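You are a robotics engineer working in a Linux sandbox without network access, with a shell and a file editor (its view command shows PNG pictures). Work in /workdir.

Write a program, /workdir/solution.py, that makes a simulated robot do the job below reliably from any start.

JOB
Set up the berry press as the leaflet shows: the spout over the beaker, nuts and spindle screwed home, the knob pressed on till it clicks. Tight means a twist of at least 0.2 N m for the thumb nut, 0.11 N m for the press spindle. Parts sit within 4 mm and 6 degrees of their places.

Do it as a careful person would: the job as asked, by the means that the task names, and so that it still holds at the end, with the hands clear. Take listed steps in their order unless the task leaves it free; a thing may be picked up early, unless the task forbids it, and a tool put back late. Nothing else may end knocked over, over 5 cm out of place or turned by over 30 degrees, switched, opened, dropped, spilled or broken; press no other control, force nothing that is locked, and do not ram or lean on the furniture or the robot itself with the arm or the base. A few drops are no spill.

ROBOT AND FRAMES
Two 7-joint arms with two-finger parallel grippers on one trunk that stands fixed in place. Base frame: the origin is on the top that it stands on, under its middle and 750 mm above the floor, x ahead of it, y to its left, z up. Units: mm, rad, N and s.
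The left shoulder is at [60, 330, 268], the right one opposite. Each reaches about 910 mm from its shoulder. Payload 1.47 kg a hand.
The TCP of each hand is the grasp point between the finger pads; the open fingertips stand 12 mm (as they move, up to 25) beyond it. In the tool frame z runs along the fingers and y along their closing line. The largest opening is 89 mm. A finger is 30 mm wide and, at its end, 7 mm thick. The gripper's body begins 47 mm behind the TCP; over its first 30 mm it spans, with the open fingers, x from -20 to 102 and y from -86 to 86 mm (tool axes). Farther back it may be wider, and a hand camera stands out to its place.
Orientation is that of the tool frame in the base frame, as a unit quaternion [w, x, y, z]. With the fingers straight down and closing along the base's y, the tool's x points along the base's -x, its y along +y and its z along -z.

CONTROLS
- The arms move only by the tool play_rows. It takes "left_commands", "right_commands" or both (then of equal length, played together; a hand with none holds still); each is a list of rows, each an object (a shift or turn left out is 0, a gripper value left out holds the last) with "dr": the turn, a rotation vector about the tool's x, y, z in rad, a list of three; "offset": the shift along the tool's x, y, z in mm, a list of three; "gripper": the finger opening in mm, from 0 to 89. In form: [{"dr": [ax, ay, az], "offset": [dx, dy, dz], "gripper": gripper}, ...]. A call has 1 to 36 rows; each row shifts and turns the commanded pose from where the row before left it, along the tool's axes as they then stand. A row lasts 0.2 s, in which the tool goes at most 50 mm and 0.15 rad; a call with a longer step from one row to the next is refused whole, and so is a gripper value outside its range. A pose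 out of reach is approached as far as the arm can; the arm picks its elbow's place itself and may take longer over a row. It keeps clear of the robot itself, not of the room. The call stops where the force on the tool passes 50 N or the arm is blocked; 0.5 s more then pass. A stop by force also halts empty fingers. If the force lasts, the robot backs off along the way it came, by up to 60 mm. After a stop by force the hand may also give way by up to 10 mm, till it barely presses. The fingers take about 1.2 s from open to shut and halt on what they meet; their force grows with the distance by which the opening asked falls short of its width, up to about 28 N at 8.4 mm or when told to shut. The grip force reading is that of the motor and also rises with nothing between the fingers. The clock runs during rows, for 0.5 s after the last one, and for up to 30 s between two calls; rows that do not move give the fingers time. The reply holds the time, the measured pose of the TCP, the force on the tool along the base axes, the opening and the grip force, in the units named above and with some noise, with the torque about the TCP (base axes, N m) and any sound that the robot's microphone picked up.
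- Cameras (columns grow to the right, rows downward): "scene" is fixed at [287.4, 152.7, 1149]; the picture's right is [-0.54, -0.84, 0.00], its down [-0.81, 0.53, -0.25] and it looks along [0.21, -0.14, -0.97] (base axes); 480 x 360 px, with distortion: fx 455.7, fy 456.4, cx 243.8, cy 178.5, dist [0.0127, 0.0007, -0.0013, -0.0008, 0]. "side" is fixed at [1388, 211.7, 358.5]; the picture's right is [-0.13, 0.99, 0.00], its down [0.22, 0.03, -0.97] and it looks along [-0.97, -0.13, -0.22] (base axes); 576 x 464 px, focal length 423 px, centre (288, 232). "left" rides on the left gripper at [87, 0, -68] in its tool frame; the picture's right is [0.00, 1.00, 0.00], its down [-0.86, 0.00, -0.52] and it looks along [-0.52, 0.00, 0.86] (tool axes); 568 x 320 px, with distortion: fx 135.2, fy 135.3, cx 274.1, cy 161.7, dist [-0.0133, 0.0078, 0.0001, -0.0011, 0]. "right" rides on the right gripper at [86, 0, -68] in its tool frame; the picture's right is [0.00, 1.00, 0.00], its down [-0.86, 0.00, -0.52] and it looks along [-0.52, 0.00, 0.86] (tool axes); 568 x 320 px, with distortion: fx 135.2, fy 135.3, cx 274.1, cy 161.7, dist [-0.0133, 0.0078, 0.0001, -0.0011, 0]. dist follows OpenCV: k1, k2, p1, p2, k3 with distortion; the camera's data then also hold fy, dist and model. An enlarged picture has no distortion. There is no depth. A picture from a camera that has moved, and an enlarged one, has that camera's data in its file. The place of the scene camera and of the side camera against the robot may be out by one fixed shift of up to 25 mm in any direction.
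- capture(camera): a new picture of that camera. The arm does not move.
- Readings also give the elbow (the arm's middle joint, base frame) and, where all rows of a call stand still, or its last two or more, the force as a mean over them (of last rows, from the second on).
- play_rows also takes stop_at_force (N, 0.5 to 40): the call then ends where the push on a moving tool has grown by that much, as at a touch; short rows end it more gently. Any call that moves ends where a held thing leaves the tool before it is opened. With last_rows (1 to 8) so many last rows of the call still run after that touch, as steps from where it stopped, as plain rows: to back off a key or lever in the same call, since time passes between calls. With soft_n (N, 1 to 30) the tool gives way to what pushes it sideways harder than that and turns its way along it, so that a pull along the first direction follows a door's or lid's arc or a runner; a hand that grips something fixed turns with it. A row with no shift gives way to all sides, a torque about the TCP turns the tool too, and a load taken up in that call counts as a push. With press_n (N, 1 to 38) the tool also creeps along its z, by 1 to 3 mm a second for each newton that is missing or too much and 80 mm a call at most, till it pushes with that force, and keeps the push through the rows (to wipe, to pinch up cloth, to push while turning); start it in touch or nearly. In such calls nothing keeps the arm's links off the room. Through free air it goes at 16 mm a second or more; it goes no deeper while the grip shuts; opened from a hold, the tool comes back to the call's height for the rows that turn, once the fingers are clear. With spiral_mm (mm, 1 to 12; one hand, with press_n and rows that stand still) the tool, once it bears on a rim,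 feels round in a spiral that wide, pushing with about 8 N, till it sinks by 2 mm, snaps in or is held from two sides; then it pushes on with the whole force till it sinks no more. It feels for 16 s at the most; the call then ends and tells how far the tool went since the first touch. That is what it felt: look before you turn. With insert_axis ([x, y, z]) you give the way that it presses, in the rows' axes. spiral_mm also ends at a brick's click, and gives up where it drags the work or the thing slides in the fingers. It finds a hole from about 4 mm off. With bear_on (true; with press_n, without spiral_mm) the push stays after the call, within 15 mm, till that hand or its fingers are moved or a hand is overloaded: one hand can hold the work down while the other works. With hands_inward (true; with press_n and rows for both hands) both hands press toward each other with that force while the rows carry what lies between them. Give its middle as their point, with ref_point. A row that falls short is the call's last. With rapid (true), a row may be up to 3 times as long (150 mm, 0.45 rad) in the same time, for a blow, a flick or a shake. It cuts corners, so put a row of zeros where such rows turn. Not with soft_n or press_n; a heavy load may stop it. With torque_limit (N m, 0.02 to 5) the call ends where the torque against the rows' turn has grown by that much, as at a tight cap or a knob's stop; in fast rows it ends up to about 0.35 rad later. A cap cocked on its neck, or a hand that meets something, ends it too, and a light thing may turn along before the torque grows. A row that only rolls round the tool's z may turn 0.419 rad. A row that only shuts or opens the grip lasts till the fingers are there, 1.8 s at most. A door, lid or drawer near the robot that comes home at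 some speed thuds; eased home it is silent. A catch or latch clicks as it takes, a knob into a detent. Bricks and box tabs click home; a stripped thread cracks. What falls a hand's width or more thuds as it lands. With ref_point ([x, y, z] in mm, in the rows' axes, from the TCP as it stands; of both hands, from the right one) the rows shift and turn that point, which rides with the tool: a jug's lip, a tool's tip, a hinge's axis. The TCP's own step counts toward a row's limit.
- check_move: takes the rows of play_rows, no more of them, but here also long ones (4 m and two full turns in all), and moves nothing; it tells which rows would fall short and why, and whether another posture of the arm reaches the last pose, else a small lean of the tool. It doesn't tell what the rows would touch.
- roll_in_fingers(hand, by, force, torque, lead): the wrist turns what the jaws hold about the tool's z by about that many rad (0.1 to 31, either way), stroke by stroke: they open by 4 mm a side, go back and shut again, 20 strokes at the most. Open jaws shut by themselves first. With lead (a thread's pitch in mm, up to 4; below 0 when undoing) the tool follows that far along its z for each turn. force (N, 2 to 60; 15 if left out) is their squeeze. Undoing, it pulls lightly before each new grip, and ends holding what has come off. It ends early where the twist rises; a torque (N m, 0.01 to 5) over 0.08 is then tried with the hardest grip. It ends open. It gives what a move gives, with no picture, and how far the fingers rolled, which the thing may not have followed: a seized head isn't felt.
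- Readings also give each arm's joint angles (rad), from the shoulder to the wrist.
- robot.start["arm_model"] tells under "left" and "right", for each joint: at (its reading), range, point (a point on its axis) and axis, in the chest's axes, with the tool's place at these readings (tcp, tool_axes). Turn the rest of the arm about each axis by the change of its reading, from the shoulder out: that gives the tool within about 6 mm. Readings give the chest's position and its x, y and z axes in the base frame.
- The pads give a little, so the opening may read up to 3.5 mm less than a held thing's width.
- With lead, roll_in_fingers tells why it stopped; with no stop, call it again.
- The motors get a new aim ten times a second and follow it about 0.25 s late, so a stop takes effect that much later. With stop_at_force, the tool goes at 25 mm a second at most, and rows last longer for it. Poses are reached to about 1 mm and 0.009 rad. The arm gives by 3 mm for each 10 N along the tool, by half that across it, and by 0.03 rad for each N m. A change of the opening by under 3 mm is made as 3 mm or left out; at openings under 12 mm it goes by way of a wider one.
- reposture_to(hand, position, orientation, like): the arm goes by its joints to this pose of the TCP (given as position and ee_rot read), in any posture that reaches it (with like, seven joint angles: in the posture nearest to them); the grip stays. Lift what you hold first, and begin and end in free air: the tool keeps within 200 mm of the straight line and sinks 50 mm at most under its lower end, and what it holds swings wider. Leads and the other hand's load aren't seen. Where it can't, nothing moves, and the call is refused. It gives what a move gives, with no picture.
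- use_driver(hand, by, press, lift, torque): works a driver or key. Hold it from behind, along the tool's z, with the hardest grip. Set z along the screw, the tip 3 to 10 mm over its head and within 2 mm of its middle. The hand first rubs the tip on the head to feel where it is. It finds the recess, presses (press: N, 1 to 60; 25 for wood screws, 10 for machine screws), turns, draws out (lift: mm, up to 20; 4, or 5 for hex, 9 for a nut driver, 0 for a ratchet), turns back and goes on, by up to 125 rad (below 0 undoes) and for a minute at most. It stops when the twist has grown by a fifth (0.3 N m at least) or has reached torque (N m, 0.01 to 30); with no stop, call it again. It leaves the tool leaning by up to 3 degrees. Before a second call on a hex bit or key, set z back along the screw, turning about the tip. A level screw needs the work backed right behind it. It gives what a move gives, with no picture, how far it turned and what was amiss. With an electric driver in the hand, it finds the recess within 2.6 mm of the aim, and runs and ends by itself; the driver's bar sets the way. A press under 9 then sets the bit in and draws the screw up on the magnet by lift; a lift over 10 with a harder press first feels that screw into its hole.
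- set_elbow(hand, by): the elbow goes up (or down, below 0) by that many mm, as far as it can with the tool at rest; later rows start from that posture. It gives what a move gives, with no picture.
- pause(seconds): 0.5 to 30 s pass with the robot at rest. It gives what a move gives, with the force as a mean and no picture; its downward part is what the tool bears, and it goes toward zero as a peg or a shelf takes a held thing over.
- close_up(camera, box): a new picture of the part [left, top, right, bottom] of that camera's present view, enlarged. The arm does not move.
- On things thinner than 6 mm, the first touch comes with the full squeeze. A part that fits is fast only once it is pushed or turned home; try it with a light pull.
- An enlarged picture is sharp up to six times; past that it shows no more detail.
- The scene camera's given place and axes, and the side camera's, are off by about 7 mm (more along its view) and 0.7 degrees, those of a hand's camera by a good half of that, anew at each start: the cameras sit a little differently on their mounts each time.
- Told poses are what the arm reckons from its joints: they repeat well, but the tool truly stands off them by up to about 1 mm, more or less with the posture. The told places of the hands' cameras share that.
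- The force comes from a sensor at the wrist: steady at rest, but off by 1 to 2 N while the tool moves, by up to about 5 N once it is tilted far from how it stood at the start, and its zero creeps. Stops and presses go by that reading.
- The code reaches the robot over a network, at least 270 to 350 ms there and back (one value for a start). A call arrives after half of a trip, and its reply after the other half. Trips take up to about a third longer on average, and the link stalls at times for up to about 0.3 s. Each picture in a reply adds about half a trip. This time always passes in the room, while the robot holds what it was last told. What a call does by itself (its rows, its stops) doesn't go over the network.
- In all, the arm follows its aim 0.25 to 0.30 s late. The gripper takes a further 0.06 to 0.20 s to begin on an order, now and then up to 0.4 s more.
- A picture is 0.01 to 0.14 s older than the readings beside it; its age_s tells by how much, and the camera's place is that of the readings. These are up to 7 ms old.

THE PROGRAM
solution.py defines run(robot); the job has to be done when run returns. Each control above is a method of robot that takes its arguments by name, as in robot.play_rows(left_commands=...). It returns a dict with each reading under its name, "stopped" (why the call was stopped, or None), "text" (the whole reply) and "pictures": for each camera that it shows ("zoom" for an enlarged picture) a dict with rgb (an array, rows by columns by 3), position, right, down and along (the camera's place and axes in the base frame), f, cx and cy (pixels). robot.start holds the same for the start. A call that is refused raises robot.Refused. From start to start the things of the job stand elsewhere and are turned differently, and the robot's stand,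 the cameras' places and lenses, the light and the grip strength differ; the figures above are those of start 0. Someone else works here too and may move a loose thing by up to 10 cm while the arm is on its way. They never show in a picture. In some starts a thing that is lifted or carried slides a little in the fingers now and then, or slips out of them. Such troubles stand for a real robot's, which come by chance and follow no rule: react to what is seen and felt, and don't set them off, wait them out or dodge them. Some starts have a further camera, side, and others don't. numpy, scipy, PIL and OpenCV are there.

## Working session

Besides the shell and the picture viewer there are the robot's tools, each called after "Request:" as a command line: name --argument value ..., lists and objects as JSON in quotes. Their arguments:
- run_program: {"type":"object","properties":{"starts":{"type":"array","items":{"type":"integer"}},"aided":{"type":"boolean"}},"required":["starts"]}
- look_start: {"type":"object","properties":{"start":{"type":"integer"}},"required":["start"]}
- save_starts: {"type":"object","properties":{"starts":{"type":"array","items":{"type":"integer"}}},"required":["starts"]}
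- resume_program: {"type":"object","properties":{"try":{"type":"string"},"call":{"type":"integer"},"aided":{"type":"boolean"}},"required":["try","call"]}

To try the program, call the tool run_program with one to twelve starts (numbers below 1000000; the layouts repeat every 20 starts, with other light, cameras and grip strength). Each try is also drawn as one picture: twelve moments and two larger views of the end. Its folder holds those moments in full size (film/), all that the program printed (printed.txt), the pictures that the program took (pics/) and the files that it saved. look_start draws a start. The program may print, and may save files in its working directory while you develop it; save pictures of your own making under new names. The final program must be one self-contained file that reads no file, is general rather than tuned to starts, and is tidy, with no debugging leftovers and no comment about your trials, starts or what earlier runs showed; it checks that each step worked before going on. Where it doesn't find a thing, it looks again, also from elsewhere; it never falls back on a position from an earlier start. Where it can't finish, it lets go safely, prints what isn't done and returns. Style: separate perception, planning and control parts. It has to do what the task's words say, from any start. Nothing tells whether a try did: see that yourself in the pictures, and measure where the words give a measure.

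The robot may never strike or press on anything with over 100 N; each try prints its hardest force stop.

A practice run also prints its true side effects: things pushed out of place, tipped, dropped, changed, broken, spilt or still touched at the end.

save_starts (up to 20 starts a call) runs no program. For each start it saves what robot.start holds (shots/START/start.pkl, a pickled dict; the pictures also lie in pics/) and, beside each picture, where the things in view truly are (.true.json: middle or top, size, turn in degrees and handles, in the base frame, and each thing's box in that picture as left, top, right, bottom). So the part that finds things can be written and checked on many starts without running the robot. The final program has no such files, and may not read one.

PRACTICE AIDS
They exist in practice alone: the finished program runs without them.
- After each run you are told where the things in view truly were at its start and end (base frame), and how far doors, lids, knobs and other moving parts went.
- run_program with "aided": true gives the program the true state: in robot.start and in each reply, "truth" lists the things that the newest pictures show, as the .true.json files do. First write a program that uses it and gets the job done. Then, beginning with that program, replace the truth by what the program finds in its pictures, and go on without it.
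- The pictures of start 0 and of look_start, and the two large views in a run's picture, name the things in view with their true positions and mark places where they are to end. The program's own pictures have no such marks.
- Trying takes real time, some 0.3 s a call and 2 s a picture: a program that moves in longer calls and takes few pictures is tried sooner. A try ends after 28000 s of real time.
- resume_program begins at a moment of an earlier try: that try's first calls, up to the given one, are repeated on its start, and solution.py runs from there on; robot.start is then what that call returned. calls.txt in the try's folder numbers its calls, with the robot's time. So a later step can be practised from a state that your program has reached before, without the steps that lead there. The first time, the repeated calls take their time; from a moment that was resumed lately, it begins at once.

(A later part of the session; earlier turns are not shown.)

```bash
cd /workdir && cat src/30_plan* src/40_control*
```

```text
# ======================================================================================
# Planning: which grip, and in which posture
# ======================================================================================

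TRAVEL_HEIGHT = 330.0
STRAIGHT_RISE = 90.0
LAST_LOOK = 40.0
WRIST_LIMIT = 2.95
WRIST_SWING = np.radians(150)
EASY = 5.0
# Lookouts over the mat, in the stand's frame: x, y and the side that the camera is on.
SWEEPS = [[(x, -95, -np.pi / 2) for x in (0, -290, 290)],
          [(-130, 0, np.pi), (-300, -30, np.pi), (130, 0, 0), (300, -30, 0), (0, -170, 0)],
          [(x, y, -np.pi / 2) for y in (-170, 20) for x in (-360, -150, 150, 360)]]


def leaflet_steps(workplace):
    """Each part with its seat, in the leaflet's order."""
    stand, nuts = workplace.stand, workplace.all_of(NUT)
    beaker, pan, basket, plate, beam, spindle, knob = (
        workplace.all_of(kind)[0] for kind in (BEAKER, PAN, BASKET, PLATE, BEAM, SPINDLE, KNOB))
    block_seat = Seat(workplace.block, Pose(), BLOCK_HEIGHT, SPINDLE_SIDE_GRIPS)
    return [(beaker, Seat(stand, Pose(RECESS), 4.3, BEAKER.grips)),
            (pan, Seat(stand, Pose(Z * DISH_FLOOR), 4, PAN.grips, [0.0])),
            (basket, Seat(pan, Pose(Z * 4), 6, BASKET.grips)),
            (plate, Seat(basket, Pose(Z * 42), 18, PLATE.grips)),
            (beam, Seat(stand, Pose(Z * POST_SHOULDER), STUD_TOP - POST_SHOULDER, BEAM.grips, [0.0, np.pi],
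                        peek=25)),
            *[(nut, Seat(beam, Pose((x, 0, 22.4)), 5, NUT_TOP_GRIPS, thread=Thread(1.25, 8.2, 0.3, 0.4)))
              for nut, x in zip(nuts, (POST_OFFSET, -POST_OFFSET))],
            (spindle, Seat(beam, Pose(Z * 8.4), 5.6, SPINDLE_TOP_GRIPS, thread=Thread(4, 14.5, 0.18, 0.15),
                           via=block_seat)),
            (knob, Seat(beam, Pose(Z * 61), 10, KNOB.grips, clicks=True))]


class Arm:
    """The kinematics of one arm, and the room that its links take."""

    def __init__(self, model, chest):
        self.given = np.array(model["at"], float)
        self.limits = np.array(model["range"], float)
        self.points = chest @ model["point"]
        self.axes = np.array([unit(chest.R @ axis) for axis in np.array(model["axis"], float)])
        self.tool = chest @ Pose(model["tcp"], np.array(model["tool_axes"], float).T)
        self.shoulder = self.points[0]
        self.sense = np.sign(self.axes[0][2])
        self.span = np.linalg.norm(self.points[3] - self.shoulder) + np.linalg.norm(self.points[5] - self.points[3])

    def forward(self, joints):
        """The tool's pose, and a point and the axis of each joint."""
        moved, points, axes = Pose(), [], []
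        for point, axis, angle in zip(self.points, self.axes, joints - self.given):
            points.append(moved @ point)
            axes.append(moved.R @ axis)
            R = turn(axis * angle)
            moved = moved @ Pose(point - R @ point, R)
        return moved @ self.tool, np.array(points), np.array(axes)

    def posture(self, pose):
        """The joint angles with the elbow up that reach a pose with some room to spare, or None."""
        wrist = pose.p - 270 * pose.R[:, 2]
        if np.linalg.norm(wrist - self.shoulder) > self.span + 80:
            return None
        out = bearing(wrist - self.shoulder)
        roll = wrap(out - bearing(np.cross(Z, pose.R[:, 1])))
        joints = np.array([self.sense * out, 0.3, 0, 1.3, 0, 1.4, self.sense * roll])
        for _ in range(30):
            tool, points, axes = self.forward(joints)
            error = np.r_[(pose.p - tool.p) / 300, turn_of(pose.R @ tool.R.T), -0.3 * joints[2]]
            if np.abs(error).max() < 5e-4:
                joints[6] = wrap(joints[6])
                stretch = np.linalg.norm(points[5] - self.shoulder)
                return joints if abs(joints[6]) < WRIST_LIMIT and stretch < self.span - 6 and joints[3] > 0.4 else None
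            J = np.vstack([np.cross(axes, tool.p - points).T / 300, axes.T, 0.3 * np.eye(7)[2]])
            step = J.T @ np.linalg.solve(J @ J.T + 1e-4 * np.eye(7), error)
            joints = joints + step * min(1, 0.5 / np.abs(step).max())
            joints[:6] = np.clip(joints[:6], self.limits[:6, 0] + 0.1, self.limits[:6, 1] - 0.1)
        return None

    def spheres(self, joints):
        """The upper arm bulges to its right near the shoulder; the elbow and the wrist bulge to the left."""
        _, points, axes = self.forward(joints)
        along = unit(points[2] - points[1])
        centres = [points[1] + s * along - side * axes[1] for s, side in ((0, 95), (55, 95), (105, 95), (105, 40))]
        centres += [points[1] + s * along for s in (160, 225, 290)]
        centres += [points[3] + share * (points[5] - points[3]) for share in np.linspace(0, 1, 6)]
        centres += [points[3] + 60 * axes[3], points[5] + 60 * axes[5], points[6]]
        return np.c_[centres, np.full(len(centres), 50.0)]


@dataclass
class Visit:
    """A pose near the table, with the pose at travel height from which the arm goes down to it."""
    pose: Pose
    hover: Pose
    joints: np.ndarray
    cost: float


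@dataclass
class Transfer:
    seat: Seat
    grip: Grip
    pick: Visit
    place: Visit
    cost: float


class Planner:
    def __init__(self, arm, workplace):
        self.arm, self.workplace = arm, workplace

    def hover(self, pose):
        """A pose at travel height over the given one, drawn in toward the shoulder as far as need be."""
        inward = heading(bearing(self.arm.shoulder - pose.p))
        for pull in range(0, 200, 25):
            hover = pose.at_height(max(TRAVEL_HEIGHT, pose.p[2])).shifted(pull * inward)
            joints = self.arm.posture(hover)
            if joints is not None:
                return hover, joints
        return None, None

    def crowding(self, pose, opening, obstacles):
        """The cost of the hand's nearness to things on its way straight down to a pose."""
        hand = spheres_at(pose, hand_spheres(opening))
        if (hand[:, 2] - hand[:, 3]).min() < MAT_TOP + 0.5:
            return np.inf
        swept = np.vstack([hand + [0, 0, rise, 0] for rise in (0, 15, 35, 60, STRAIGHT_RISE, 140)])
        gaps = np.array([solid.gap(swept) for solid in obstacles])
        return 4 * np.exp(-gaps / 7).sum() if gaps.min() > 1 else np.inf

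    def visit(self, pose, cost, obstacles, wrist):
        """Adds the cost of the arm's posture, with the wrist best at the given angle; None where it can't be had."""
        postures = [self.arm.posture(pose.shifted(Z * rise)) for rise in (0, STRAIGHT_RISE)]
        if any(joints is None for joints in postures):
            return None
        hover, joints = self.hover(pose)
        if hover is None or abs(joints[6] - postures[0][6]) > 1.5:
            return None
        links = np.vstack([self.arm.spheres(q) for q in (*postures, joints)])
        gaps = np.array([solid.gap(links) for solid in obstacles])
        slope = np.linspace(pose.p + Z * STRAIGHT_RISE, hover.p, 5)
        way_in = np.c_[slope, np.full(len(slope), 60.0)][2:-1]
        if gaps.min() < -15 or (flat_distance(pose.p, hover.p) > 1 and min(s.gap(way_in) for s in obstacles) < 0):
            return None
        stretch = np.exp((0.7 - min(q[3] for q in postures)) / 0.12)
        twist = 0.08 * (postures[0][6] - wrist) ** 2
        return Visit(pose, hover, joints, cost + np.exp(-gaps / 8).sum() + stretch + twist)

    def best_visit(self, poses, opening, obstacles, extra=lambda pose: 0.0, wrist=0.0):
        costs = [self.crowding(pose, opening, obstacles) for pose in poses]
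        ranked = [(cost + extra(pose), pose) for cost, pose in zip(costs, poses) if cost < np.inf]
        best = None
        for cost, pose in sorted(ranked, key=lambda entry: entry[0]):
            if best is not None and cost >= best.cost:
                break
            visit = self.visit(pose, cost, obstacles, wrist)
            if visit is not None and (best is None or visit.cost < best.cost):
                best = visit
        return best

    def best_pick(self, part, start, grip):
        solids = self.workplace.solids(part)

        def blindness(pose):
            eye = pose @ vec(87, 0, -68) + Z * LAST_LOOK
            points = start @ part.kind.outline(start.inverse() @ eye)[0][::4]
            return 4 * hidden_by(solids, eye, points).mean()

        poses = [start.turned(angle) @ grip.pose for angle in part.kind.turns]
        poses = [pose for pose in poses if pose.R[2, 2] < -0.75 and abs(pose.R[2, 1]) < 0.3]
        return self.best_visit(poses, grip.opening, self.workplace.obstacles(part), blindness)

    def best_place(self, part, seat, grip):
        poses = [seat.pose.turned(angle) @ grip.pose for angle in seat.turns]
        wrist = WRIST_SWING if seat.thread else 0.0
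        return self.best_visit(poses, grip.opening, self.workplace.obstacles(part), wrist=wrist)

    def transfer(self, part, start, seat):
        """The cheapest way to take a part from a pose to a seat, or None."""
        best = None
        for grip in sorted(seat.grips, key=lambda grip: grip.cost):
            if best is not None and grip.cost + 0.5 * best.place.cost >= best.cost:
                break
            pick = self.best_pick(part, start, grip)
            place = pick and self.best_place(part, seat, grip)
            if place and (best is None or grip.cost + pick.cost + place.cost < best.cost):
                best = Transfer(seat, grip, pick, place, grip.cost + pick.cost + place.cost)
        return best

    def free_spots(self, part):
        """Spots on the mat, in the stand's frame: the roomiest first."""
        spots = np.array([vec(x, y, MAT_TOP) for x in (250, -250, 310, -310, 200, -200) for y in (-70, -20, -130)])
        points = self.workplace.stand.pose @ spots
        room = np.min([solid.distance(points) for solid in self.workplace.obstacles(part)], 0) - part.kind.radius
        return [spots[k] for k in np.argsort(-np.minimum(room, 80), kind="stable") if room[k] > 30]

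    def stopover(self, part, seat):
        """A transfer to a free spot on the mat, with the cost of going on from there included; or None."""
        stand, rest, best = self.workplace.stand, part.kind.rest[0], None
        for spot in self.free_spots(part)[:3]:
            outward = bearing(stand.pose @ spot - self.arm.shoulder) - stand.pose.yaw
            for yaw in outward + np.array([0, 1, -1, 2, -2] if part.kind.symmetry else [0]):
                turns = [0.0] if part.kind.symmetry else all_round(24)
                stop = Seat(stand, Pose.upright(spot, yaw) @ rest, 0, part.kind.grips, turns)
                onward = self.transfer(part, stop.pose, seat)
                there = onward and self.transfer(part, part.pose, stop)
                if there and (best is None or there.cost + onward.cost < best.cost):
                    best = replace(there, cost=there.cost + onward.cost)
                if there and onward.cost < EASY:
                    return best
        return best

    def next_transfer(self, part, seat):
        """Straight to the seat, unless a stopover on the mat is much easier."""
        if seat.via and part.pose.tilt > 0.5:
            seat = seat.via
        direct = self.transfer(part, part.pose, seat)
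        if direct is not None and direct.cost < EASY + 3:
            return direct
        detour = self.stopover(part, seat)
        return detour if direct is None or (detour and detour.cost + 3 < direct.cost) else direct

    def lookout(self, point, azimuth=None, height=TRAVEL_HEIGHT):
        """A pose and a posture from which the hand's camera sees a point from above."""
        outward = bearing(point - self.arm.shoulder)
        if azimuth is None or abs(wrap(azimuth - outward)) > 2.6:
            azimuth = outward
        return self.hover(Pose(point - 30 * heading(azimuth), looking_down(azimuth)).at_height(height))
# ======================================================================================
# Control: one hand, with its camera and its senses
# ======================================================================================

ROWS_PER_CALL = 36
ROW_SHIFT, ROW_TURN, ROW_ROLL = 40.0, 0.14, 0.4
SMALLEST_BOX = 96
GRIP_TOLERANCE = 4.0


class Mishap(Exception):
    """A step went wrong in a way that another attempt may mend."""


class Failure(Exception):
    """A step went wrong for good."""


class Hand:
    """aim is the pose that the arm was last told to take, pose the one that it reports."""

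    def __init__(self, robot, side):
        self.robot, self.side = robot, side
        self.sounds = []
        self.read(robot.start)
        self.aim = self.pose
        self.lens = robot.start["pictures"][side]
        self.camera_places = [self.pose.inverse() @ camera_pose(self.lens)]

    def read(self, reply):
        w, x, y, z = reply[f"{self.side}_ee_rot"]
        self.pose = Pose(reply[f"{self.side}_position"], Rotation.from_quat([x, y, z, w]).as_matrix())
        self.force = np.array(reply.get(f"{self.side}_mean force", reply[f"{self.side}_ft_force"]), float)
        self.torque = np.array(reply[f"{self.side}_ft_torque"], float)
        self.opening = float(reply[f"{self.side}_gripper_width"])
        self.joints = np.array(reply[f"{self.side}_joint angles"], float)
        if reply.get("heard"):
            self.sounds.append(str(reply["heard"]))
        return reply["stopped"]

    def play(self, poses, opening=None, **options):
        """Leads the tool through poses, one a row; gives why it stopped early, or None."""
        for first in range(0, len(poses), ROWS_PER_CALL):
            path = [self.aim, *poses[first:first + ROWS_PER_CALL]]
            steps = [before.inverse() @ after for before, after in zip(path, path[1:])]
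            rows = [{"offset": step.p.tolist(), "dr": turn_of(step.R).tolist()} for step in steps]
            if opening is not None:
                rows[0]["gripper"] = float(opening)
            stopped = self.read(self.robot.play_rows(**{f"{self.side}_commands": rows}, **options))
            self.aim = self.pose if stopped else path[-1]
            if stopped:
                return stopped
        return None

    def line_to(self, target, step):
        distance, angle = self.aim.gap(target)
        count = max(int(np.ceil(max(distance / step, angle / ROW_TURN))), 1)
        return [self.aim.toward(target, (k + 1) / count) for k in range(count)]

    def move(self, target, step=ROW_SHIFT, opening=None):
        """Goes straight to a pose through free air, and eases in."""
        path = self.line_to(target, step)
        last_but_one = ([self.aim] + path)[-2]
        stopped = self.play(path[:-1] + [last_but_one.toward(target, 0.8), target, target], opening)
        if stopped:
            raise Mishap(f"a move was cut short: {stopped}")

    def feel(self, target, force, step):
        """Goes toward a pose till the push has grown by force; tells whether it touched."""
        aim = self.aim
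        stopped = self.play(self.line_to(target, step), stop_at_force=force)
        if stopped and "force" not in stopped:
            raise Mishap(f"a move was cut short: {stopped}")
        if stopped:
            way = target.p - aim.p
            self.aim = aim.toward(target, np.clip((self.pose.p - aim.p) @ way / (way @ way + 1e-9), 0, 1))
        return bool(stopped)

    def feel_round(self, radius):
        """From a touch on a rim, feels round in a spiral for the way down."""
        down = (self.aim.R.T @ -Z).tolist()
        self.read(self.robot.play_rows(**{f"{self.side}_commands": [{}] * 3}, press_n=5, spiral_mm=radius,
                                       insert_axis=down))
        self.aim = self.pose

    def travel(self, target, joints):
        """Goes by the joints to a pose at travel height, and into the given posture."""
        x, y, z, w = Rotation.from_matrix(target.R).as_quat().tolist()
        try:
            stopped = self.read(self.robot.reposture_to(hand=self.side, position=target.p.tolist(),
                                                        orientation=[w, x, y, z], like=joints.tolist()))
        except self.robot.Refused:
            self.move(target)
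            return
        self.aim = self.pose if stopped else target
        if stopped:
            raise Mishap(f"a move was cut short: {stopped}")

    def roll(self, angle, pace, centre, pitch=0.0, **options):
        """Rolls the tool about its z through a centre, along a thread's pitch; gives why it stopped, or None."""
        centre = self.aim.inverse() @ centre
        angles = np.linspace(0, angle, int(np.ceil(abs(angle) / pace)) + 1)[1:]
        return self.play([self.aim @ Pose(centre - turn(Z * a) @ centre + Z * pitch * a / (2 * np.pi), turn(Z * a))
                          for a in angles], **options)

    def set_opening(self, opening):
        self.play([self.aim], opening)

    def holds(self, width):
        return abs(self.opening - width) < min(GRIP_TOLERANCE, width / 2)

    def heard_click(self, since):
        return any("snap" in sound or "click" in sound for sound in self.sounds[since:])

    def rise(self, height, step=ROW_SHIFT):
        if self.aim.p[2] < height - 1:
            self.move(self.aim.at_height(height), step)

    @property
    def camera_place(self):
        """The told place of the camera in the tool frame, averaged over the noisy readings."""
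        return Pose(np.mean([place.p for place in self.camera_places], 0),
                    Rotation.from_matrix([place.R for place in self.camera_places]).mean().as_matrix())

    def photograph(self, points):
        """An enlarged picture that takes in the points.  The aim is set to where the tool then stood."""
        local = (self.pose @ self.camera_place).inverse() @ points
        pixels = local[:, :2] / np.maximum(local[:, 2:], 10) * self.lens["f"] + [self.lens["cx"], self.lens["cy"]]
        whole = np.array(np.shape(self.lens["rgb"])[1::-1])
        low, high = np.clip(pixels.min(0), 0, whole), np.clip(pixels.max(0), 0, whole)
        size = whole * max(((high - low) / whole).max(), SMALLEST_BOX / whole[0])
        corner = np.clip((low + high - size) / 2, 0, whole - size)
        box = [int(round(edge)) for edge in (*corner, *(corner + size))]
        picture = self.robot.close_up(camera=self.side, box=box)["pictures"]["zoom"]
        self.camera_places.append(self.pose.inverse() @ camera_pose(picture))
        self.aim = camera_pose(picture) @ self.camera_place.inverse()
        return picture
```

```bash
cd /workdir && cat src/50_scout* src/60_job*
```

```text
# ======================================================================================
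# The job: looking round
# ======================================================================================


def ring(centre, radius):
    return arc(centre, radius, 16)[0]


class Scout:
    """Takes the pictures, and keeps what is known of the workplace up to date."""

    def __init__(self, hand, planner):
        self.hand, self.planner, self.workplace = hand, planner, planner.workplace
        self.mount = Pose()

    def view(self, points):
        picture = self.hand.photograph(points)
        return View(picture, self.mount, [solid.at(self.hand.aim) for solid in hand_solids(self.hand.opening)])

    def go_over(self, point, azimuth=None, height=TRAVEL_HEIGHT):
        pose, joints = self.planner.lookout(point, azimuth, height)
        if pose is not None:
            self.hand.travel(pose, joints)

    def spot_stand(self):
        """The stand's rough pose, from the scene camera or else from the hand's."""
        robot = self.hand.robot
        height, width = np.shape(robot.start["pictures"]["scene"]["rgb"])[:2]
        for point in (vec(350, 350, 0), vec(450, 100, 0), vec(400, -150, 0), vec(600, 300, 0)):
            pose = find_stand(View(robot.close_up(camera="scene", box=[0, 0, width, height])["pictures"]["zoom"]))
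            if pose is None:
                self.go_over(point, height=400)
                pose = find_stand(self.view(ring(point, 300)))
            if pose is not None:
                return Pose.upright(pose.p * [1, 1, 0], pose.yaw)
        raise Failure("the stand of the press is nowhere to be seen")

    def measure_stand(self):
        """Finds the stand, and learns from three views of it how the hand's camera sits on its mount."""
        for swing in (0.0, 0.4, -0.4):
            rough, views = self.spot_stand(), []
            middle = rough @ vec(0, -25, 0)
            for side in (0, np.pi, -np.pi / 2):
                self.go_over(middle, rough.yaw + side + swing, 280)
                views.append(self.view(np.vstack([ring(middle + Z * BOARD_TOP, 150), ring(rough.p + Z * STUD_TOP, 100)])))
            stands = [find_stand(view) for view in views]
            if None not in stands:
                stand, mount, score = calibrate(views, stands)
                if score > STAND.plain:
                    self.workplace.stand.pose, self.mount = stand, mount
                    self.workplace.block.pose = stand @ Pose(BLOCK_PLACE)
                    return
        raise Failure("the stand of the press can't be measured")

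    def sweep(self, lookouts):
        """Views of the mat from lookouts, which are given in the stand's frame by a point and an azimuth."""
        stand, views = self.workplace.stand.pose, []
        for x, y, azimuth in lookouts:
            self.go_over(stand @ vec(x, y, 0), stand.yaw + azimuth)
            centre = Pose.upright(stand @ vec(x, y, 30), self.hand.aim.yaw)
            views += [self.view(centre @ (CORNERS * (120, 170, 0) + X * ahead)) for ahead in (70, -150)]
        return views

    def survey(self, wanted):
        """Finds the loose parts, from more and more lookouts till those wanted are all seen."""
        unseen = self.workplace.loose_parts
        for lookouts in SWEEPS:
            views = self.sweep(lookouts)
            self.place_block(views)
            for part in unseen:
                part.pose = find_part(views, part, self.workplace)
            unseen = [part for part in unseen if part.pose is None]
            if not any(part in unseen for part in wanted):
                return

    def place_block(self, views):
        block = self.workplace.block
        views = [view.behind(self.workplace.solids(block)) for view in views]
        block.pose = best_sighting([locate_part(views, BLOCK, block.pose)], BLOCK.plain) or block.pose

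    def search(self, part):
        """Looks for a part round its last place, and then all over the mat."""
        if part.pose is not None:
            self.go_over(part.pose.p, height=max(TRAVEL_HEIGHT, part.pose.p[2] + 170))
            part.pose = find_part([self.view(part.kind.bounds(part.pose, 110))], part, self.workplace)
        for _ in range(2):
            if part.pose is None:
                self.survey([part])
        if part.pose is None:
            raise Failure(f"the {part.kind.name} is nowhere to be seen")

    def close_look(self, part, keep_turn=False):
        """A part's pose as seen from where the hand is, or None if it isn't near its known place."""
        view = self.view(part.kind.bounds(part.pose, 12)).behind(self.workplace.solids(part))
        seen = best_sighting([locate_part([view], part.kind, part.pose)], part.kind.plain - 0.12)
        return Pose(seen.p, part.pose.R) if seen and keep_turn else seen

    def line_up(self, part, held, transfer):
        """Sees anew where the held part and its seat are; gives the pose that the part is to take."""
        seat, kind, hand = transfer.seat, part.kind, self.hand
        expected = hand.aim @ held
        view = self.view(np.vstack([kind.bounds(expected, 10), kind.bounds(seat.nearest(expected), 20)]))
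        part.pose = hand.aim @ held
        turned_over = abs(transfer.pick.pose.R[2, 2] - transfer.place.pose.R[2, 2]) > 0.3
        views = [view.behind(self.workplace.solids(part))]
        seen = locate_in_hand(views, kind, part.pose, transfer.grip, hand.aim, turned_over)
        part.pose = best_sighting([seen], FAINT) or part.pose
        return locate_seat([view.behind(self.workplace.solids(seat.base))], seat) @ seat.nearest(part.pose)
# ======================================================================================
# The job: putting the press together
# ======================================================================================

ROUNDS_PER_PART = 9
TOUCH = 4.0
LOOK_GAP = 20.0
STROKE_OPENING = 38.0
RISING_TWIST = 0.08
HARDEST_PRESS = 44.0


class Fitter:
    """Brings parts to their seats and makes them fast.  held is the held part's pose in the tool frame."""

    def __init__(self, hand, planner, scout):
        self.hand, self.planner, self.scout = hand, planner, scout
        self.held = None

    def fit(self, part, seat):
        lost, trouble = part.pose is None, "it took too many moves"
        for _ in range(ROUNDS_PER_PART):
            transfer = None
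            try:
                if lost:
                    self.scout.search(part)
                lost, transfer = False, self.planner.next_transfer(part, seat)
                if transfer is None:
                    raise Mishap("no grip on it is within reach")
                self.pick_up(part, transfer)
                self.set_down(part, transfer)
                if transfer.seat is seat:
                    self.finish(part, transfer)
                    part.fitted = True
                    return
                self.let_go(transfer.grip)
                self.get_clear()
            except Mishap as mishap:
                print(f"{part.kind.name}: {mishap}")
                lost, trouble = True, str(mishap)
                self.recover(part, transfer)
        raise Failure(f"{part.kind.name}: {trouble}")

    def approach(self, visit, offset, opening=None):
        """Goes to a point above a visit's pose, feeling its way where things are near."""
        self.hand.travel(visit.hover, visit.joints)
        self.hand.move(visit.pose.shifted(offset).at_height(visit.pose.p[2] + STRAIGHT_RISE), opening=opening)
        if self.hand.feel(visit.pose.shifted(offset), 1.5 * TOUCH, 5):
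            raise Mishap("something is in the way")

    def check_grip(self, grip):
        if not self.hand.holds(grip.width):
            raise Mishap("it isn't in the fingers")

    def pick_up(self, part, transfer):
        hand, grip = self.hand, transfer.grip
        self.approach(transfer.pick, Z * LAST_LOOK, grip.opening)
        seen = self.scout.close_look(part)
        if seen is None:
            raise Mishap("it isn't where it was")
        grasp = seen @ part.pose.inverse() @ transfer.pick.pose
        part.pose = grasp @ grip.pose.inverse()
        hand.move(grasp.shifted(Z * LAST_LOOK))
        if hand.feel(grasp, 1.5 * TOUCH, 3):
            raise Mishap("the fingers met something on the way down")
        hand.set_opening(0)
        self.check_grip(grip)
        part.pose = self.scout.close_look(part, keep_turn=part.kind is PAN) or part.pose
        self.held = hand.aim.inverse() @ part.pose
        hand.rise(grasp.p[2] + STRAIGHT_RISE, 12)
        self.check_grip(grip)
        hand.move(transfer.pick.hover, 25)
        self.check_grip(grip)

    def set_down(self, part, transfer):
        """Lines the part up with its seat by sight and lowers it by touch, till it goes all the way in."""
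        hand, seat = self.hand, transfer.seat
        height, aside = Z * (seat.entry + LOOK_GAP), transfer.place.pose.R[:, 1] * seat.peek
        self.approach(transfer.place, height + aside)
        for _ in range(3):
            self.check_grip(transfer.grip)
            goal = self.scout.line_up(part, self.held, transfer)
            self.held = hand.aim.inverse() @ part.pose
            tool = goal @ self.held.inverse()
            hand.move(tool.shifted(height), 10)
            seated = self.lower(tool, seat)
            self.check_grip(transfer.grip)
            if seated:
                part.pose = goal.shifted((hand.pose.p - tool.p) * [1, 1, 0])
                return
            hand.move(tool.shifted(height).at_height(hand.aim.p[2] + LOOK_GAP), 10)
            hand.move(tool.shifted(height + aside), 10)
        raise Mishap("it doesn't go into its seat")

    def lower(self, tool, seat):
        """Lowers the held part till it stops; tells whether the tool got down to the given pose."""
        hand, slack = self.hand, max(seat.entry / 2, 2.5) if seat.entry else 10
        if not hand.feel(tool.shifted(Z * (seat.entry + 5)), TOUCH, 3):
            hand.feel(tool.shifted(-Z * 8), TOUCH, 1.5)
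        short = hand.pose.p[2] - tool.p[2]
        if min(slack, 3) < short < seat.entry + 3 and seat.entry:
            hand.feel_round(4)
        return abs(hand.pose.p[2] - tool.p[2]) < slack

    def let_go(self, grip):
        self.held = None
        self.hand.set_opening(grip.opening)

    def finish(self, part, transfer):
        """Makes a part fast that has just been set down in its seat, and sees that it is in place."""
        hand, seat = self.hand, transfer.seat
        first_sound = len(hand.sounds)
        if seat.thread:
            self.screw_home(part, seat.thread, transfer.grip)
        self.let_go(transfer.grip)
        hand.rise(hand.aim.p[2] + LAST_LOOK + 20, 15)
        self.inspect(part)
        if seat.clicks:
            self.press_home(part, first_sound)
        self.get_clear()

    def inspect(self, part):
        seen = self.scout.close_look(part, keep_turn=True)
        if seen is None:
            raise Mishap("it isn't to be seen in its seat")
        off, part.pose = flat_distance(seen.p, part.pose.p), part.pose.shifted((seen.p - part.pose.p) * [1, 1, 0])
        if off > 3.2:
            raise Mishap("it sits off its place")

    def screw_home(self, part, thread, grip):
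        """Turns the held part down its thread, stroke by stroke, till it takes the twist."""
        hand, start, sunk = self.hand, part.pose, 0.0
        self.held = None
        while sunk < thread.travel + 3 * thread.pitch:
            wrist = hand.joints[6]
            stopped = hand.roll(wrist + WRIST_SWING, thread.pace, start.p, thread.pitch, torque_limit=RISING_TWIST)
            sunk += (wrist - hand.joints[6]) * thread.pitch / (2 * np.pi)
            part.pose = start.shifted(-Z * min(sunk, thread.travel))
            slack = self.regrip(part, grip)
            if stopped and self.tighten(start.p, slack + thread.torque):
                if sunk < thread.travel - 3.5:
                    raise Failure(f"{part.kind.name}: it jams on its thread")
                part.pose = (hand.aim @ grip.pose.inverse()).at_height(start.p[2] - thread.travel)
                return
        raise Failure(f"{part.kind.name}: it turns and never gets tight")

    def regrip(self, part, grip):
        """Opens, turns back by sixths of a turn and shuts again; gives the twist that is read with nothing held."""
        hand = self.hand
        hand.set_opening(STROKE_OPENING)
        hand.aim = hand.pose
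        hand.play([Pose(part.pose.p + Z * grip.pose.p[2], looking_down(hand.aim.yaw))])
        sixths = np.floor((WRIST_SWING + 0.1 - hand.joints[6]) / (np.pi / 3))
        hand.roll(-sixths * np.pi / 3, ROW_ROLL, hand.aim.p)
        slack = hand.torque[2]
        hand.set_opening(0)
        self.check_grip(grip)
        return slack

    def tighten(self, centre, twist):
        """Turns on in small steps; tells whether the twist was reached, and read twice in a row."""
        reached = False
        for _ in range(16):
            self.hand.roll(0.01 if reached else 0.035, ROW_ROLL, centre)
            if reached and self.hand.torque[2] >= twist:
                return True
            reached = self.hand.torque[2] >= twist
        return False

    def press_home(self, knob, first_sound):
        """Presses on the knob with the shut fingertips, harder and harder, till it clicks."""
        hand = self.hand
        touch = Pose(knob.pose.p + Z * (KNOB_HEIGHT + finger_reach(0)), looking_down(hand.aim.yaw))
        hand.move(touch.shifted(Z * 25))
        hand.set_opening(0)
        unloaded = hand.force[2]
        hand.feel(touch.shifted(-Z * 6), TOUCH, 2)
        while not hand.heard_click(first_sound) and hand.force[2] - unloaded < HARDEST_PRESS \
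                and hand.aim.p[2] > touch.p[2] - 20:
            if hand.play([hand.aim.shifted(-Z * (1.5 if hand.force[2] - unloaded < 35 else 0.7))]):
                break
        hand.move(touch.shifted(Z * 25), 8)
        if not hand.heard_click(first_sound):
            raise Failure("knob: it doesn't click")

    def recover(self, part, transfer):
        """Puts a part that is still held back where it came from, and takes the empty hand up."""
        hand = self.hand
        if self.held is not None:
            hand.set_opening(0)
            if hand.holds(transfer.grip.width):
                self.get_clear()
                self.approach(transfer.pick, Z * LOOK_GAP)
                hand.feel(transfer.pick.pose.shifted(-Z * 5), TOUCH, 2)
                part.pose = transfer.pick.pose @ transfer.grip.pose.inverse()
        if transfer is not None:
            self.let_go(transfer.grip)
        self.get_clear()

    def get_clear(self):
        """Goes straight up, and on to travel height."""
        hand = self.hand
        hand.rise(min(hand.aim.p[2] + STRAIGHT_RISE, TRAVEL_HEIGHT + 20), 20)
        hover, _ = self.planner.hover(hand.aim)
        hand.move(hover or hand.aim.at_height(max(hand.aim.p[2], TRAVEL_HEIGHT)))


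def park_other_arm(robot, chest):
    """Takes the right arm out of the way; gives the solids that the left one has to keep clear of."""
    hand, arm = Hand(robot, "right"), Arm(robot.start["arm_model"]["right"], chest)
    parking = Pose((330, -560, 420), looking_down(-0.7))
    joints = arm.posture(parking)
    hand.rise(400)
    hand.travel(parking, joints)
    upper_arm = [Solid.cylinder(r, (z - r, z + r), x, y) for x, y, z, r in arm.spheres(joints)[:5]]
    return upper_arm + [Solid.cylinder(63, (0, 320), *arm.shoulder[:2]),
                        Solid.cylinder(35, (0, 1200), 25, 0), Solid.cylinder(60, (0, 120), 25, 0)]


def run(robot):
    chest = Pose(robot.start["chest position"], np.array(robot.start["chest axes"], float).T)
    workplace, hand = Workplace(), Hand(robot, "left")
    planner = Planner(Arm(robot.start["arm_model"]["left"], chest), workplace)
    scout = Scout(hand, planner)
    fitter = Fitter(hand, planner, scout)
    steps = leaflet_steps(workplace)
    try:
        workplace.robot_solids = park_other_arm(robot, chest)
        hand.rise(TRAVEL_HEIGHT)
        scout.measure_stand()
        scout.survey(workplace.parts)
        for part, seat in steps:
            fitter.fit(part, seat)
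            print(f"{part.kind.name}: in place")
    except (Mishap, Failure, robot.Refused) as trouble:
        print(f"Stopped: {trouble}")
        print("Not done:", ", ".join(part.kind.name for part, _ in steps if not part.fitted))
        hand.set_opening(min(hand.opening + 12, 89))
        fitter.get_clear()
```

```bash
cd /workdir && cat build.py x_dbg.py x_off.py x_exp.py tp.py ts.py tf.py dv.py vis.py mont.py; ls runs | tail -8
```

```text
import glob,sys
def build(extra=(),out='solution.py'):
    src='\n\n'.join(open(f).read().strip('\n')+'\n' for f in sorted(glob.glob('/workdir/src/*.py'))+list(extra))
    open('/workdir/'+out,'w').write(src)
if __name__=='__main__':
    build(out='sol.py')
    if len(sys.argv)>1: build([a for a in sys.argv[1:] if a!='final'])
# ---- development logging (not part of the final program) ----
import time as _time
np.set_printoptions(precision=1, suppress=True, linewidth=200)
_N={'beaker':'juice beaker','pan':'juice pan','basket':'currant basket','plate':'pressing plate','beam':'cross beam','thumb nut':'thumb nut','spindle':'press spindle','knob':'star knob'}
_S={'truth':[], 't':0,'t0':_time.time()}
def _true(kind,near):
    c=[t for t in _S['truth'] if t['name']==_N.get(kind.name)]
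    if not c: return None
    return min(c,key=lambda t:np.linalg.norm(np.array(t['centre'])-near.p))
def _cmp(kind,pose):
    t=_true(kind,pose)
    if t is None: return '-'
    mid=pose@vec(0,-15 if kind is PAN else 0,{'beaker':20,'pan':12,'basket':30,'plate':17.85,'beam':7,'thumb nut':8,'spindle':38.5,'knob':13}[kind.name])
    y=''
    if kind.symmetry and pose.tilt<.3: y=' y%.1f'%np.degrees(wrap(pose.yaw-np.radians(t['yaw']),2*np.pi/kind.symmetry))
    return f"err{mid-np.array(t['centre'])}{y} tilt{np.degrees(pose.tilt):.1f}/{t['tilt']}"
_read=Hand.read
def _r(self,reply):
    if reply.get('truth'): _S['truth']=reply['truth']
    _S['t']=reply['time_s']; _S['stopped']=reply['stopped']
    if reply.get('heard'): print('   HEARD',reply['heard'],'t',_S['t'])
    return _read(self,reply)
Hand.read=_r
_ph=Hand.photograph
def _p(self,points):
    cu=self.robot.close_up
    class R:
        def close_up(s,**k):
            r=cu(**k)
            if r.get('truth'): _S['truth']=r['truth']
            return r
    rb=self.robot; self.robot=R()
    try: return _ph(self,points)
    finally: self.robot=rb
Hand.photograph=_p
_lp=locate_part
def locate_part(views,kind,pose):
    p,s=_lp(views,kind,pose)
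    if _S.get('close'): print(f'  look {kind.name} s{s:.2f} d{p.p-pose.p} {_cmp(kind,p)}')
    return p,s
_cl=Scout.close_look
def _c(self,part,**k):
    _S['close']=1
    try: return _cl(self,part,**k)
    finally: _S['close']=0
Scout.close_look=_c
_lh=locate_in_hand
def locate_in_hand(views,kind,pose,grip,tool,to):
    p,s=_lh(views,kind,pose,grip,tool,to)
    print(f'  hand s{s:.2f} d{(p.p-pose.p)} {np.degrees(turn_of(p.R@pose.R.T))} {_cmp(kind,p)}')
    return p,s
_ls=locate_seat
def locate_seat(views,seat):
    m=_ls(views,seat); print(f'  seat d{m@seat.pose.p-seat.pose.p} {np.degrees(m.yaw):.2f}'); return m
_lo=Fitter.lower
def _l(self,tool,seat):
    s=_lo(self,tool,seat); print(f'  lower {s} d{self.hand.pose.p-tool.p} F{self.hand.force} w{self.hand.opening}'); return s
Fitter.lower=_l
_fr=Hand.feel_round
def _f(self,radius):
    p=self.pose.p; t=_S['t']; _fr(self,radius); print(f'  SPIRAL d{self.pose.p-p} {_S["t"]-t:.0f}s',_S['stopped'])
Hand.feel_round=_f
_nt=Planner.next_transfer
def _n(self,part,seat):
    r=_nt(self,part,seat)
    if r: print(f'> {part.kind.name} t{_S["t"]:.0f} {"" if r.seat is seat else "VIA" if r.seat is seat.via else "STOP"} at{part.pose.p} w{r.grip.width:.0f}/{r.grip.opening:.0f} lean{np.degrees(np.arccos(-r.pick.pose.R[2,2])):.0f} cost {r.grip.cost:.1f}+{r.pick.cost:.1f}+{r.place.cost:.1f}')
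    return r
Planner.next_transfer=_n
_ro=Hand.roll
def _rl(self,angle,pace,centre,pitch=0.0,**o):
    j=self.joints[6]; s=_ro(self,angle,pace,centre,pitch,**o)
    if angle>0: print(f'   roll {j-self.joints[6]:.2f} z{self.pose.p[2]} F{self.force} T{self.torque[2]} w{self.opening}',(s or '')[-60:-40])
    return s
Hand.roll=_rl
_sv=Scout.survey
def _s(self,wanted):
    _sv(self,wanted); print('survey missing:',[p.kind.name for p in self.workplace.loose_parts if p.pose is None],'stand',self.workplace.stand.pose.p,'block',(self.workplace.stand.pose.inverse()@self.workplace.block.pose).p,'mount',self.mount.p,'t',_S['t'])
Scout.survey=_s
_pr=Fitter.press_home
def _pp(self,knob,fs):
    pl=self.hand.play
    def play(*a,**k):
        s=pl(*a,**k); print('   press z',self.hand.pose.p[2],self.hand.force); return s
    self.hand.play=play
    try: _pr(self,knob,fs)
    finally: del self.hand.play
Fitter.press_home=_pp
_ft=Fitter.fit
def _fit(self,part,seat):
    import pickle
    W=self.planner.workplace; P=lambda p:None if p is None else (p.p,p.R)
    pickle.dump(dict(t=_S['t'],things=[(P(t.pose),t.fitted) for t in [W.stand,W.block]+W.parts],mount=P(self.scout.mount),cam=P(self.hand.camera_place)),open(f'state{sum(p.fitted for p in W.parts)}.pkl','wb'))
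    _ft(self,part,seat); print(f'  real {_time.time()-_S["t0"]:.0f}s')
Fitter.fit=_fit
_lu=Scout.line_up
_n_off={}
def _off(self,part,held,transfer):
    g=_lu(self,part,held,transfer); k=(id(part),id(transfer.seat)); _n_off[k]=_n_off.get(k,0)+1
    if _n_off[k]>1: return g
    print('  OFFSET'); return g.shifted(2.6*heading(len(_n_off)*1.3))
Scout.line_up=_off
import pickle,time
np.set_printoptions(precision=2, suppress=True, linewidth=200)
def resumed(robot,i):
    s0=pickle.load(open(f'/workdir/shots/{i}/start.pkl','rb'))
    if 'left_position' not in robot.start: 
        r=robot.pause(seconds=0.5)
    else: r=robot.start
    robot.start={**s0,**{k:v for k,v in r.items() if k!='pictures'}}
    return Hand(robot,'left')
def run(robot):
    H=resumed(robot,0)
    H.camera_places=[Pose(vec(86.95,0,-68.3),H.camera_place.R)]
    pts=lambda:ring(H.aim.p,30)
    H.photograph(pts()); print(H.aim.p,H.pose.p,H.joints,H.camera_places[-1].p)
    base=Pose(H.aim.p,H.aim.R); zt=base.p[2]-20   # tool height at entry
    def cam(): 
        a=H.aim; H.photograph(pts()); p=H.aim.p; H.aim=a; return p
    for dy in (-1.6,-.8,0,.8,1.6):
        line=''
        for dx in (-1.6,-.8,0,.8,1.6):
            t=base.at_height(zt+3).shifted(vec(dx,dy,0))
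            H.move(t,10); c=cam()
            H.feel(t.at_height(zt-8),4,1.5)
            line+=f' | {c[0]-t.p[0]:.1f} {c[1]-t.p[1]:.1f} z{H.pose.p[2]-zt:.1f} F{H.force[0]:.0f},{H.force[1]:.0f}'
            H.move(t,10)
        print(dy,line)
    for d in ((2.5,0),(0,-2.5),(-2,2)):
        t=base.at_height(zt+3).shifted(vec(*d,0)); H.move(t,10); H.feel(t.at_height(zt-8),4,1.5); z=H.pose.p[2]
        t0=time.time()
        r=robot.play_rows(left_commands=[{}]*3,press_n=5,spiral_mm=4); H.read(r); H.aim=H.pose
        print(d,z-zt,H.pose.p-base.at_height(zt).p,H.force,H.opening,r['time_s'],r['stopped'],r['text'].split('\n')[-1],time.time()-t0)
        H.move(H.aim.at_height(zt+3),5)
from dv import *
import pickle,json,time,sys
NAMES={'juice beaker':BEAKER,'juice pan':PAN,'currant basket':BASKET,'pressing plate':PLATE,'cross beam':BEAM,'thumb nut':NUT,'press spindle':SPINDLE,'star knob':KNOB}
def true_pose(t):
    k=NAMES[t['name']]; c=np.array(t['centre'])*[1,1,0]+Z*12; y=np.radians(t['yaw'])
    if k is SPINDLE: return Pose.upright(c,y-np.pi/2)@LYING
    if k is PAN: return Pose.upright(c-15*heading(y-np.pi/2),y)
    return Pose.upright(c,y)
def layout(i):
    T={}
    for c in ('scene','left','right','side'):
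        for k in json.load(open(f'shots/{i%20}/pics/000_{c}.true.json'))['things']:
            if k['name'] in NAMES: T[(k['name'],tuple(k['centre']))]=k
    W=Workplace(); W.stand.pose=Pose.upright(vec(396.3,70.7,0)+(vec(35,35,0) if i%20==8 else 0),np.pi/4); W.block.pose=W.stand.pose@Pose(BLOCK_PLACE)
    for t in T.values():
        [p for p in W.all_of(NAMES[t['name']]) if p.pose is None][0].pose=true_pose(t)
    return W
def setup(i):
    s=pickle.load(open(f'shots/{i}/start.pkl','rb')); W=layout(i)
    chest=Pose(s['chest position'],np.array(s['chest axes']).T)
    A=Arm(s['arm_model']['left'],chest); B=Arm(s['arm_model']['right'],chest)
    q=B.posture(Pose((330,-560,420),looking_down(-.7)))
    W.robot_solids=[Solid.cylinder(r,(z-r,z+r),x,y) for x,y,z,r in B.spheres(q)[:5]]+[Solid.cylinder(63,(0,320),60,-330),Solid.cylinder(35,(0,1200),25,0),Solid.cylinder(60,(0,120),25,0)]
    return W,Planner(A,W)
def plan_all(W,P,show=5):
    out=[]
    for n,(part,seat) in enumerate(leaflet_steps(W)):
      for k in range(4):
        r=P.next_transfer(part,seat)
        if r is None: out.append(f'{part.kind.name[-4:]} NONE'); part.pose=seat.pose; break
        stop=r.seat is not seat and r.seat is not seat.via
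        if stop or r.grip.cost+r.pick.cost+r.place.cost>show: out.append(f'{part.kind.name[-4:]} {"STOP" if stop else ""} w{r.grip.width:.0f}/{r.grip.opening:.0f} lean {np.degrees(np.arccos(-r.pick.pose.R[2,2])):.0f} {r.grip.cost:.1f}+{r.pick.cost:.1f}+{r.place.cost:.1f}')
        part.pose=r.place.pose@r.grip.pose.inverse()
        if r.seat is seat: break
      else: out.append('LOOP')
      if seat.thread: part.pose=part.pose.shifted(-Z*seat.thread.travel)
    return out
if __name__=='__main__':
  for i in map(int,sys.argv[1:]):
    W,P=setup(i); t=time.time()
    print(i,' | '.join(plan_all(W,P)),'%.1fs'%(time.time()-t),flush=True)
from tp import *
import glob
def zooms(i):
    d=[d for d in glob.glob('runs/01[678]_start*') if int(d.split('start')[1])%20==i][0]
    out=[]
    for f in sorted(glob.glob(d+'/pics/*zoom.png')):
        p=json.load(open(f[:-4]+'.json')); p['rgb']=cv2.imread(f)[...,::-1].copy(); out.append(p)
    return out
if __name__=='__main__':
  res={}
  for i in range(20):
    z=zooms(i); W=layout(i); t=time.time()
    p,s=find_stand(View(z[0])); d=W.stand.pose.inverse()@p
    line=f'{i} scene {d.p} {np.degrees(d.yaw):.1f} s={s:.2f} |'
    vs=[View(p) for p in z[1:4]]; st=[find_stand(v) for v in vs]
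    stand,mount,s=calibrate(vs,[p for p,_ in st]); d=W.stand.pose.inverse()@stand
    print(line,' '.join('%.2f'%s for _,s in st),d.p,'%.2f'%np.degrees(d.yaw),mount.p,turn_of(mount.R)*1000,'%.2f'%s,'%.1fs'%(time.time()-t),flush=True)
    res[i]=(stand,mount)
  pickle.dump(res,open('tmp/calib.pkl','wb'))
from ts import *
C=pickle.load(open('tmp/calib.pkl','rb'))
kinds=[globals()[k] for k in sys.argv[1].split(',')]
for i in map(int,sys.argv[2:]):
    z=zooms(i); T=layout(i); stand,mount=C[i]; t=time.time()
    vs=[View(p,mount) for p in z[4:]]; line=f'{i}'
    for kind in kinds:
        part=T.all_of(kind)[0]; e=part.pose; part.pose=None
        p=find_part(vs,part,T); part.pose=e
        if p is None: line+=f'|{kind.name} NONE'; continue
        yaw=0 if kind.symmetry==0 else np.degrees(wrap((p@kind.rest[0].inverse()).yaw-(e@kind.rest[0].inverse()).yaw,2*np.pi/(1 if kind is SPINDLE else kind.symmetry)))
        line+=f'|{kind.name} {flat_distance(e.p,p.p):.1f} {yaw:.1f}'
    print(line,'%.0fs'%(time.time()-t),end='  ',flush=True)
"""drawing helpers on top of sol.py"""
from sol import *
from vis import loadpic,tile
np.set_printoptions(precision=2, suppress=True, linewidth=200)
def overlay(view,items,sc=1):
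    im=cv2.resize(np.clip((view.tone/16)**2-4,0,255).astype(np.uint8)[...,::-1],None,fx=sc,fy=sc,interpolation=cv2.INTER_CUBIC)
    for outline,pose in items:
        for p in view.project(pose@placed_outline(outline,pose,view)[0]):
            cv2.circle(im,tuple(np.round(((p+.5)*sc-.5)*16).astype(int)),12,(0,255,0),-1,cv2.LINE_AA,4)
    return im
def ps(p): return f'{p.p} {np.degrees(turn_of(p.R))}'
"""Offline measuring tools."""
import numpy as np, cv2, json, glob
from scipy.spatial.transform import Rotation as Rot
np.set_printoptions(precision=2, suppress=True, linewidth=200)
Z=np.array([0,0,1.])
def loadpic(run,n):
    d=sorted(glob.glob(f'runs/{run}*'))[0]
    f=glob.glob(f'{d}/pics/{n:03d}_*.png')[0]
    p=json.load(open(f[:-4]+'.json')); p['rgb']=cv2.imread(f)[...,::-1].copy(); return p
class V:
    def __init__(s,p,mount=np.zeros(6)):
        s.p=p; s.o0=np.array(p['position'],float); A=np.array([p['right'],p['down'],p['along']],float).T
        u,_,vt=np.linalg.svd(A); s.A0=u@vt; s.f=p['f'];s.c=np.array([p['cx'],p['cy']]); s.set(mount)
        s.img=cv2.GaussianBlur(np.sqrt(p['rgb'].astype(np.float32)+4)*16,(0,0),0.8)
    def set(s,m):
        s.o=s.o0+s.A0@m[:3]; s.A=s.A0@Rot.from_rotvec(np.array(m[3:6])/1000).as_matrix()
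    def proj(s,P):
        x=(P-s.o)@s.A; return x[...,:2]/x[...,2:]*s.f+s.c
    def hit(s,px,z):
        d=s.A@np.r_[(np.array(px)-s.c)/s.f,1]; return s.o+d*(z-s.o[2])/d[2]
def circ(c,r,n=60,a0=0,a1=2*np.pi):
    a=a0+(np.arange(n)+.5)/n*(a1-a0); e=np.c_[np.cos(a),np.sin(a),0*a]
    return np.array(c)+r*e, np.c_[-e[:,1],e[:,0],0*a]
def line(a,b,n=12):
    a=np.array(a,float);b=np.array(b,float); t=(np.arange(n)[:,None]+.5)/n
    return a+t*(b-a), np.tile((b-a)/np.linalg.norm(b-a),(n,1))
def sides(a,b,r,eye,n=12):
    a=np.array(a,float);b=np.array(b,float);ax=(b-a)/np.linalg.norm(b-a); w=eye-a; w-=ax*(w@ax); d=np.linalg.norm(w); w/=d; s=np.cross(ax,w)
    k=r/d; return cat([line(a+o,b+o,n) for o in (r*(k*w+sg*np.sqrt(1-k*k)*s) for sg in(-1,1))])
def arc(c,r,eye,near=True,n=30,half=1.2):
    a=np.arctan2(eye[1]-c[1],eye[0]-c[0])+(0 if near else np.pi); return circ(c,r,n,a-half,a+half)
def cat(L): return np.vstack([l[0] for l in L]),np.vstack([l[1] for l in L])
def edges(v,P,T,w):
    p=v.proj(P); t=v.proj(P+.05*T)-p; t/=np.linalg.norm(t,axis=1)[:,None]+1e-9; n=np.c_[t[:,1],-t[:,0]]
    s=np.arange(-w-.5,w+.6,.5); acc=0
    for k in(-1.5,0,1.5):
        q=(p[:,None]+s[None,:,None]*n[:,None]+k*t[:,None]).astype(np.float32)
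        acc=acc+cv2.remap(v.img,q[...,0],q[...,1],cv2.INTER_LINEAR,borderMode=cv2.BORDER_REPLICATE)/3
    g=np.linalg.norm(acc[:,2:]-acc[:,:-2],axis=2); s=s[1:-1]
    pk=np.zeros_like(g,bool); pk[:,1:-1]=(g[:,1:-1]>=g[:,2:])&(g[:,1:-1]>g[:,:-2])
    sc=pk*np.sqrt(g)*np.exp(-.5*(s/w*1.5)**2); i=np.clip(sc.argmax(1),1,len(s)-2); r=np.arange(len(p))
    a,b,c=g[r,i-1],g[r,i],g[r,i+1]; d=s[i]+.25*(a-c)/np.minimum(a-2*b+c,-1e-6)
    H,W=v.img.shape[:2]; ok=(sc.max(1)>0)&(b>2)&(p[:,0]>3)&(p[:,1]>3)&(p[:,0]<W-4)&(p[:,1]<H-4)
    d=np.where(ok,d,0)
    return p+d[:,None]*n,n,ok*b/(b+4)
def fit(views,model,par,free,ws=(10,6,4,3,2,2),verbose=True):
    """model(par,view,k)->(P,T); par dict; mount keys m0..m5"""
    par=dict(par)
    def prep(par):
        m=np.array([par.get(f'm{i}',0) for i in range(6)],float)
        for v in views: v.set(m)
    for w in ws:
        prep(par); E=[edges(v,*model(par,v,k),w) for k,v in enumerate(views)]
        wt=np.concatenate([e[2] for e in E])
        def res(par):
            prep(par); return np.concatenate([((v.proj(model(par,v,k)[0])-E[k][0])*E[k][1]).sum(1) for k,v in enumerate(views)])
        r0=res(par); J=np.array([(res({**par,k:par.get(k,0)+.01})-r0)/.01 for k in free]).T; d=np.zeros(len(free))
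        for it in range(6):
            r=r0+J@d; W=wt/(1+(r/(w/4))**2)**2
            H=J.T@(J*W[:,None])+np.eye(len(free))*.05; d=-np.linalg.solve(H,J.T@(W*r0))
        for k,x in zip(free,d): par[k]=par.get(k,0)+x
    prep(par)
    if verbose: print({k:round(float(par[k]),2) for k in free},'rms',np.sqrt((W*r*r).sum()/W.sum()),'inl',(np.abs(r[wt>0])<1).mean())
    return par
def draw(views,model,par,out='tmp/a.png',cols=3,sc=1):
    ims=[]
    for k,v in enumerate(views):
        im=cv2.resize(v.p['rgb'][...,::-1],None,fx=sc,fy=sc,interpolation=cv2.INTER_CUBIC)
        for p in v.proj(model(par,v,k)[0]):
            if np.abs(p).max()<5000: cv2.circle(im,tuple(np.round(((p+.5)*sc-.5)*16).astype(int)),12,(0,255,0),-1,cv2.LINE_AA,4)
        ims.append(im)
    tile(ims,out,cols)
def tile(ims,out='tmp/a.png',cols=3):
    h=max(i.shape[0] for i in ims);w=max(i.shape[1] for i in ims);cols=min(cols,len(ims))
    W=np.zeros((h*((len(ims)+cols-1)//cols),w*cols,3),np.uint8)
    for k,i in enumerate(ims): W[k//cols*h:k//cols*h+i.shape[0],k%cols*w:k%cols*w+i.shape[1]]=i
    cv2.imwrite(out,W)
def tri(obs):
    A=0;b=0
    for v,px in obs:
        d=v.A@np.r_[(np.array(px)-v.c)/v.f,1]; d/=np.linalg.norm(d); M=np.eye(3)-np.outer(d,d); A=A+M; b=b+M@v.o
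    return np.linalg.solve(A,b)
import sys,glob
from PIL import Image, ImageDraw
def mont(files,out='tmp/a.png',cols=3,scale=1):
    ims=[Image.open(f).convert('RGB') for f in files]
    ims=[i.resize((int(i.width*scale),int(i.height*scale)),Image.LANCZOS) if scale!=1 else i for i in ims]
    w=max(i.width for i in ims)+2;h=max(i.height for i in ims)+2
    W=Image.new('RGB',(w*min(cols,len(ims)),h*((len(ims)+cols-1)//cols)))
    d=ImageDraw.Draw(W)
    for k,(i,f) in enumerate(zip(ims,files)):
        W.paste(i,((k%cols)*w,(k//cols)*h)); d.text(((k%cols)*w+3,(k//cols)*h+3),f.split('/')[-1],fill=(0,255,0))
    W.save(out)
if __name__=='__main__':
    run=sys.argv[1]; a=int(sys.argv[2]); b=int(sys.argv[3]); cols=int(sys.argv[4]) if len(sys.argv)>4 else 3
    out=sys.argv[5] if len(sys.argv)>5 else 'tmp/a.png'
    d=sorted(glob.glob(f'runs/{run}*'))[0]
    fs=[f for f in sorted(glob.glob(d+'/pics/*.png')) if a<=int(f.split('/')[-1].split('_')[0])<=b]
    mont(fs,out,cols)
018_start36
018_start37
018_start38
018_start39
019_start0
020_start0
021_start1
021_start12
```

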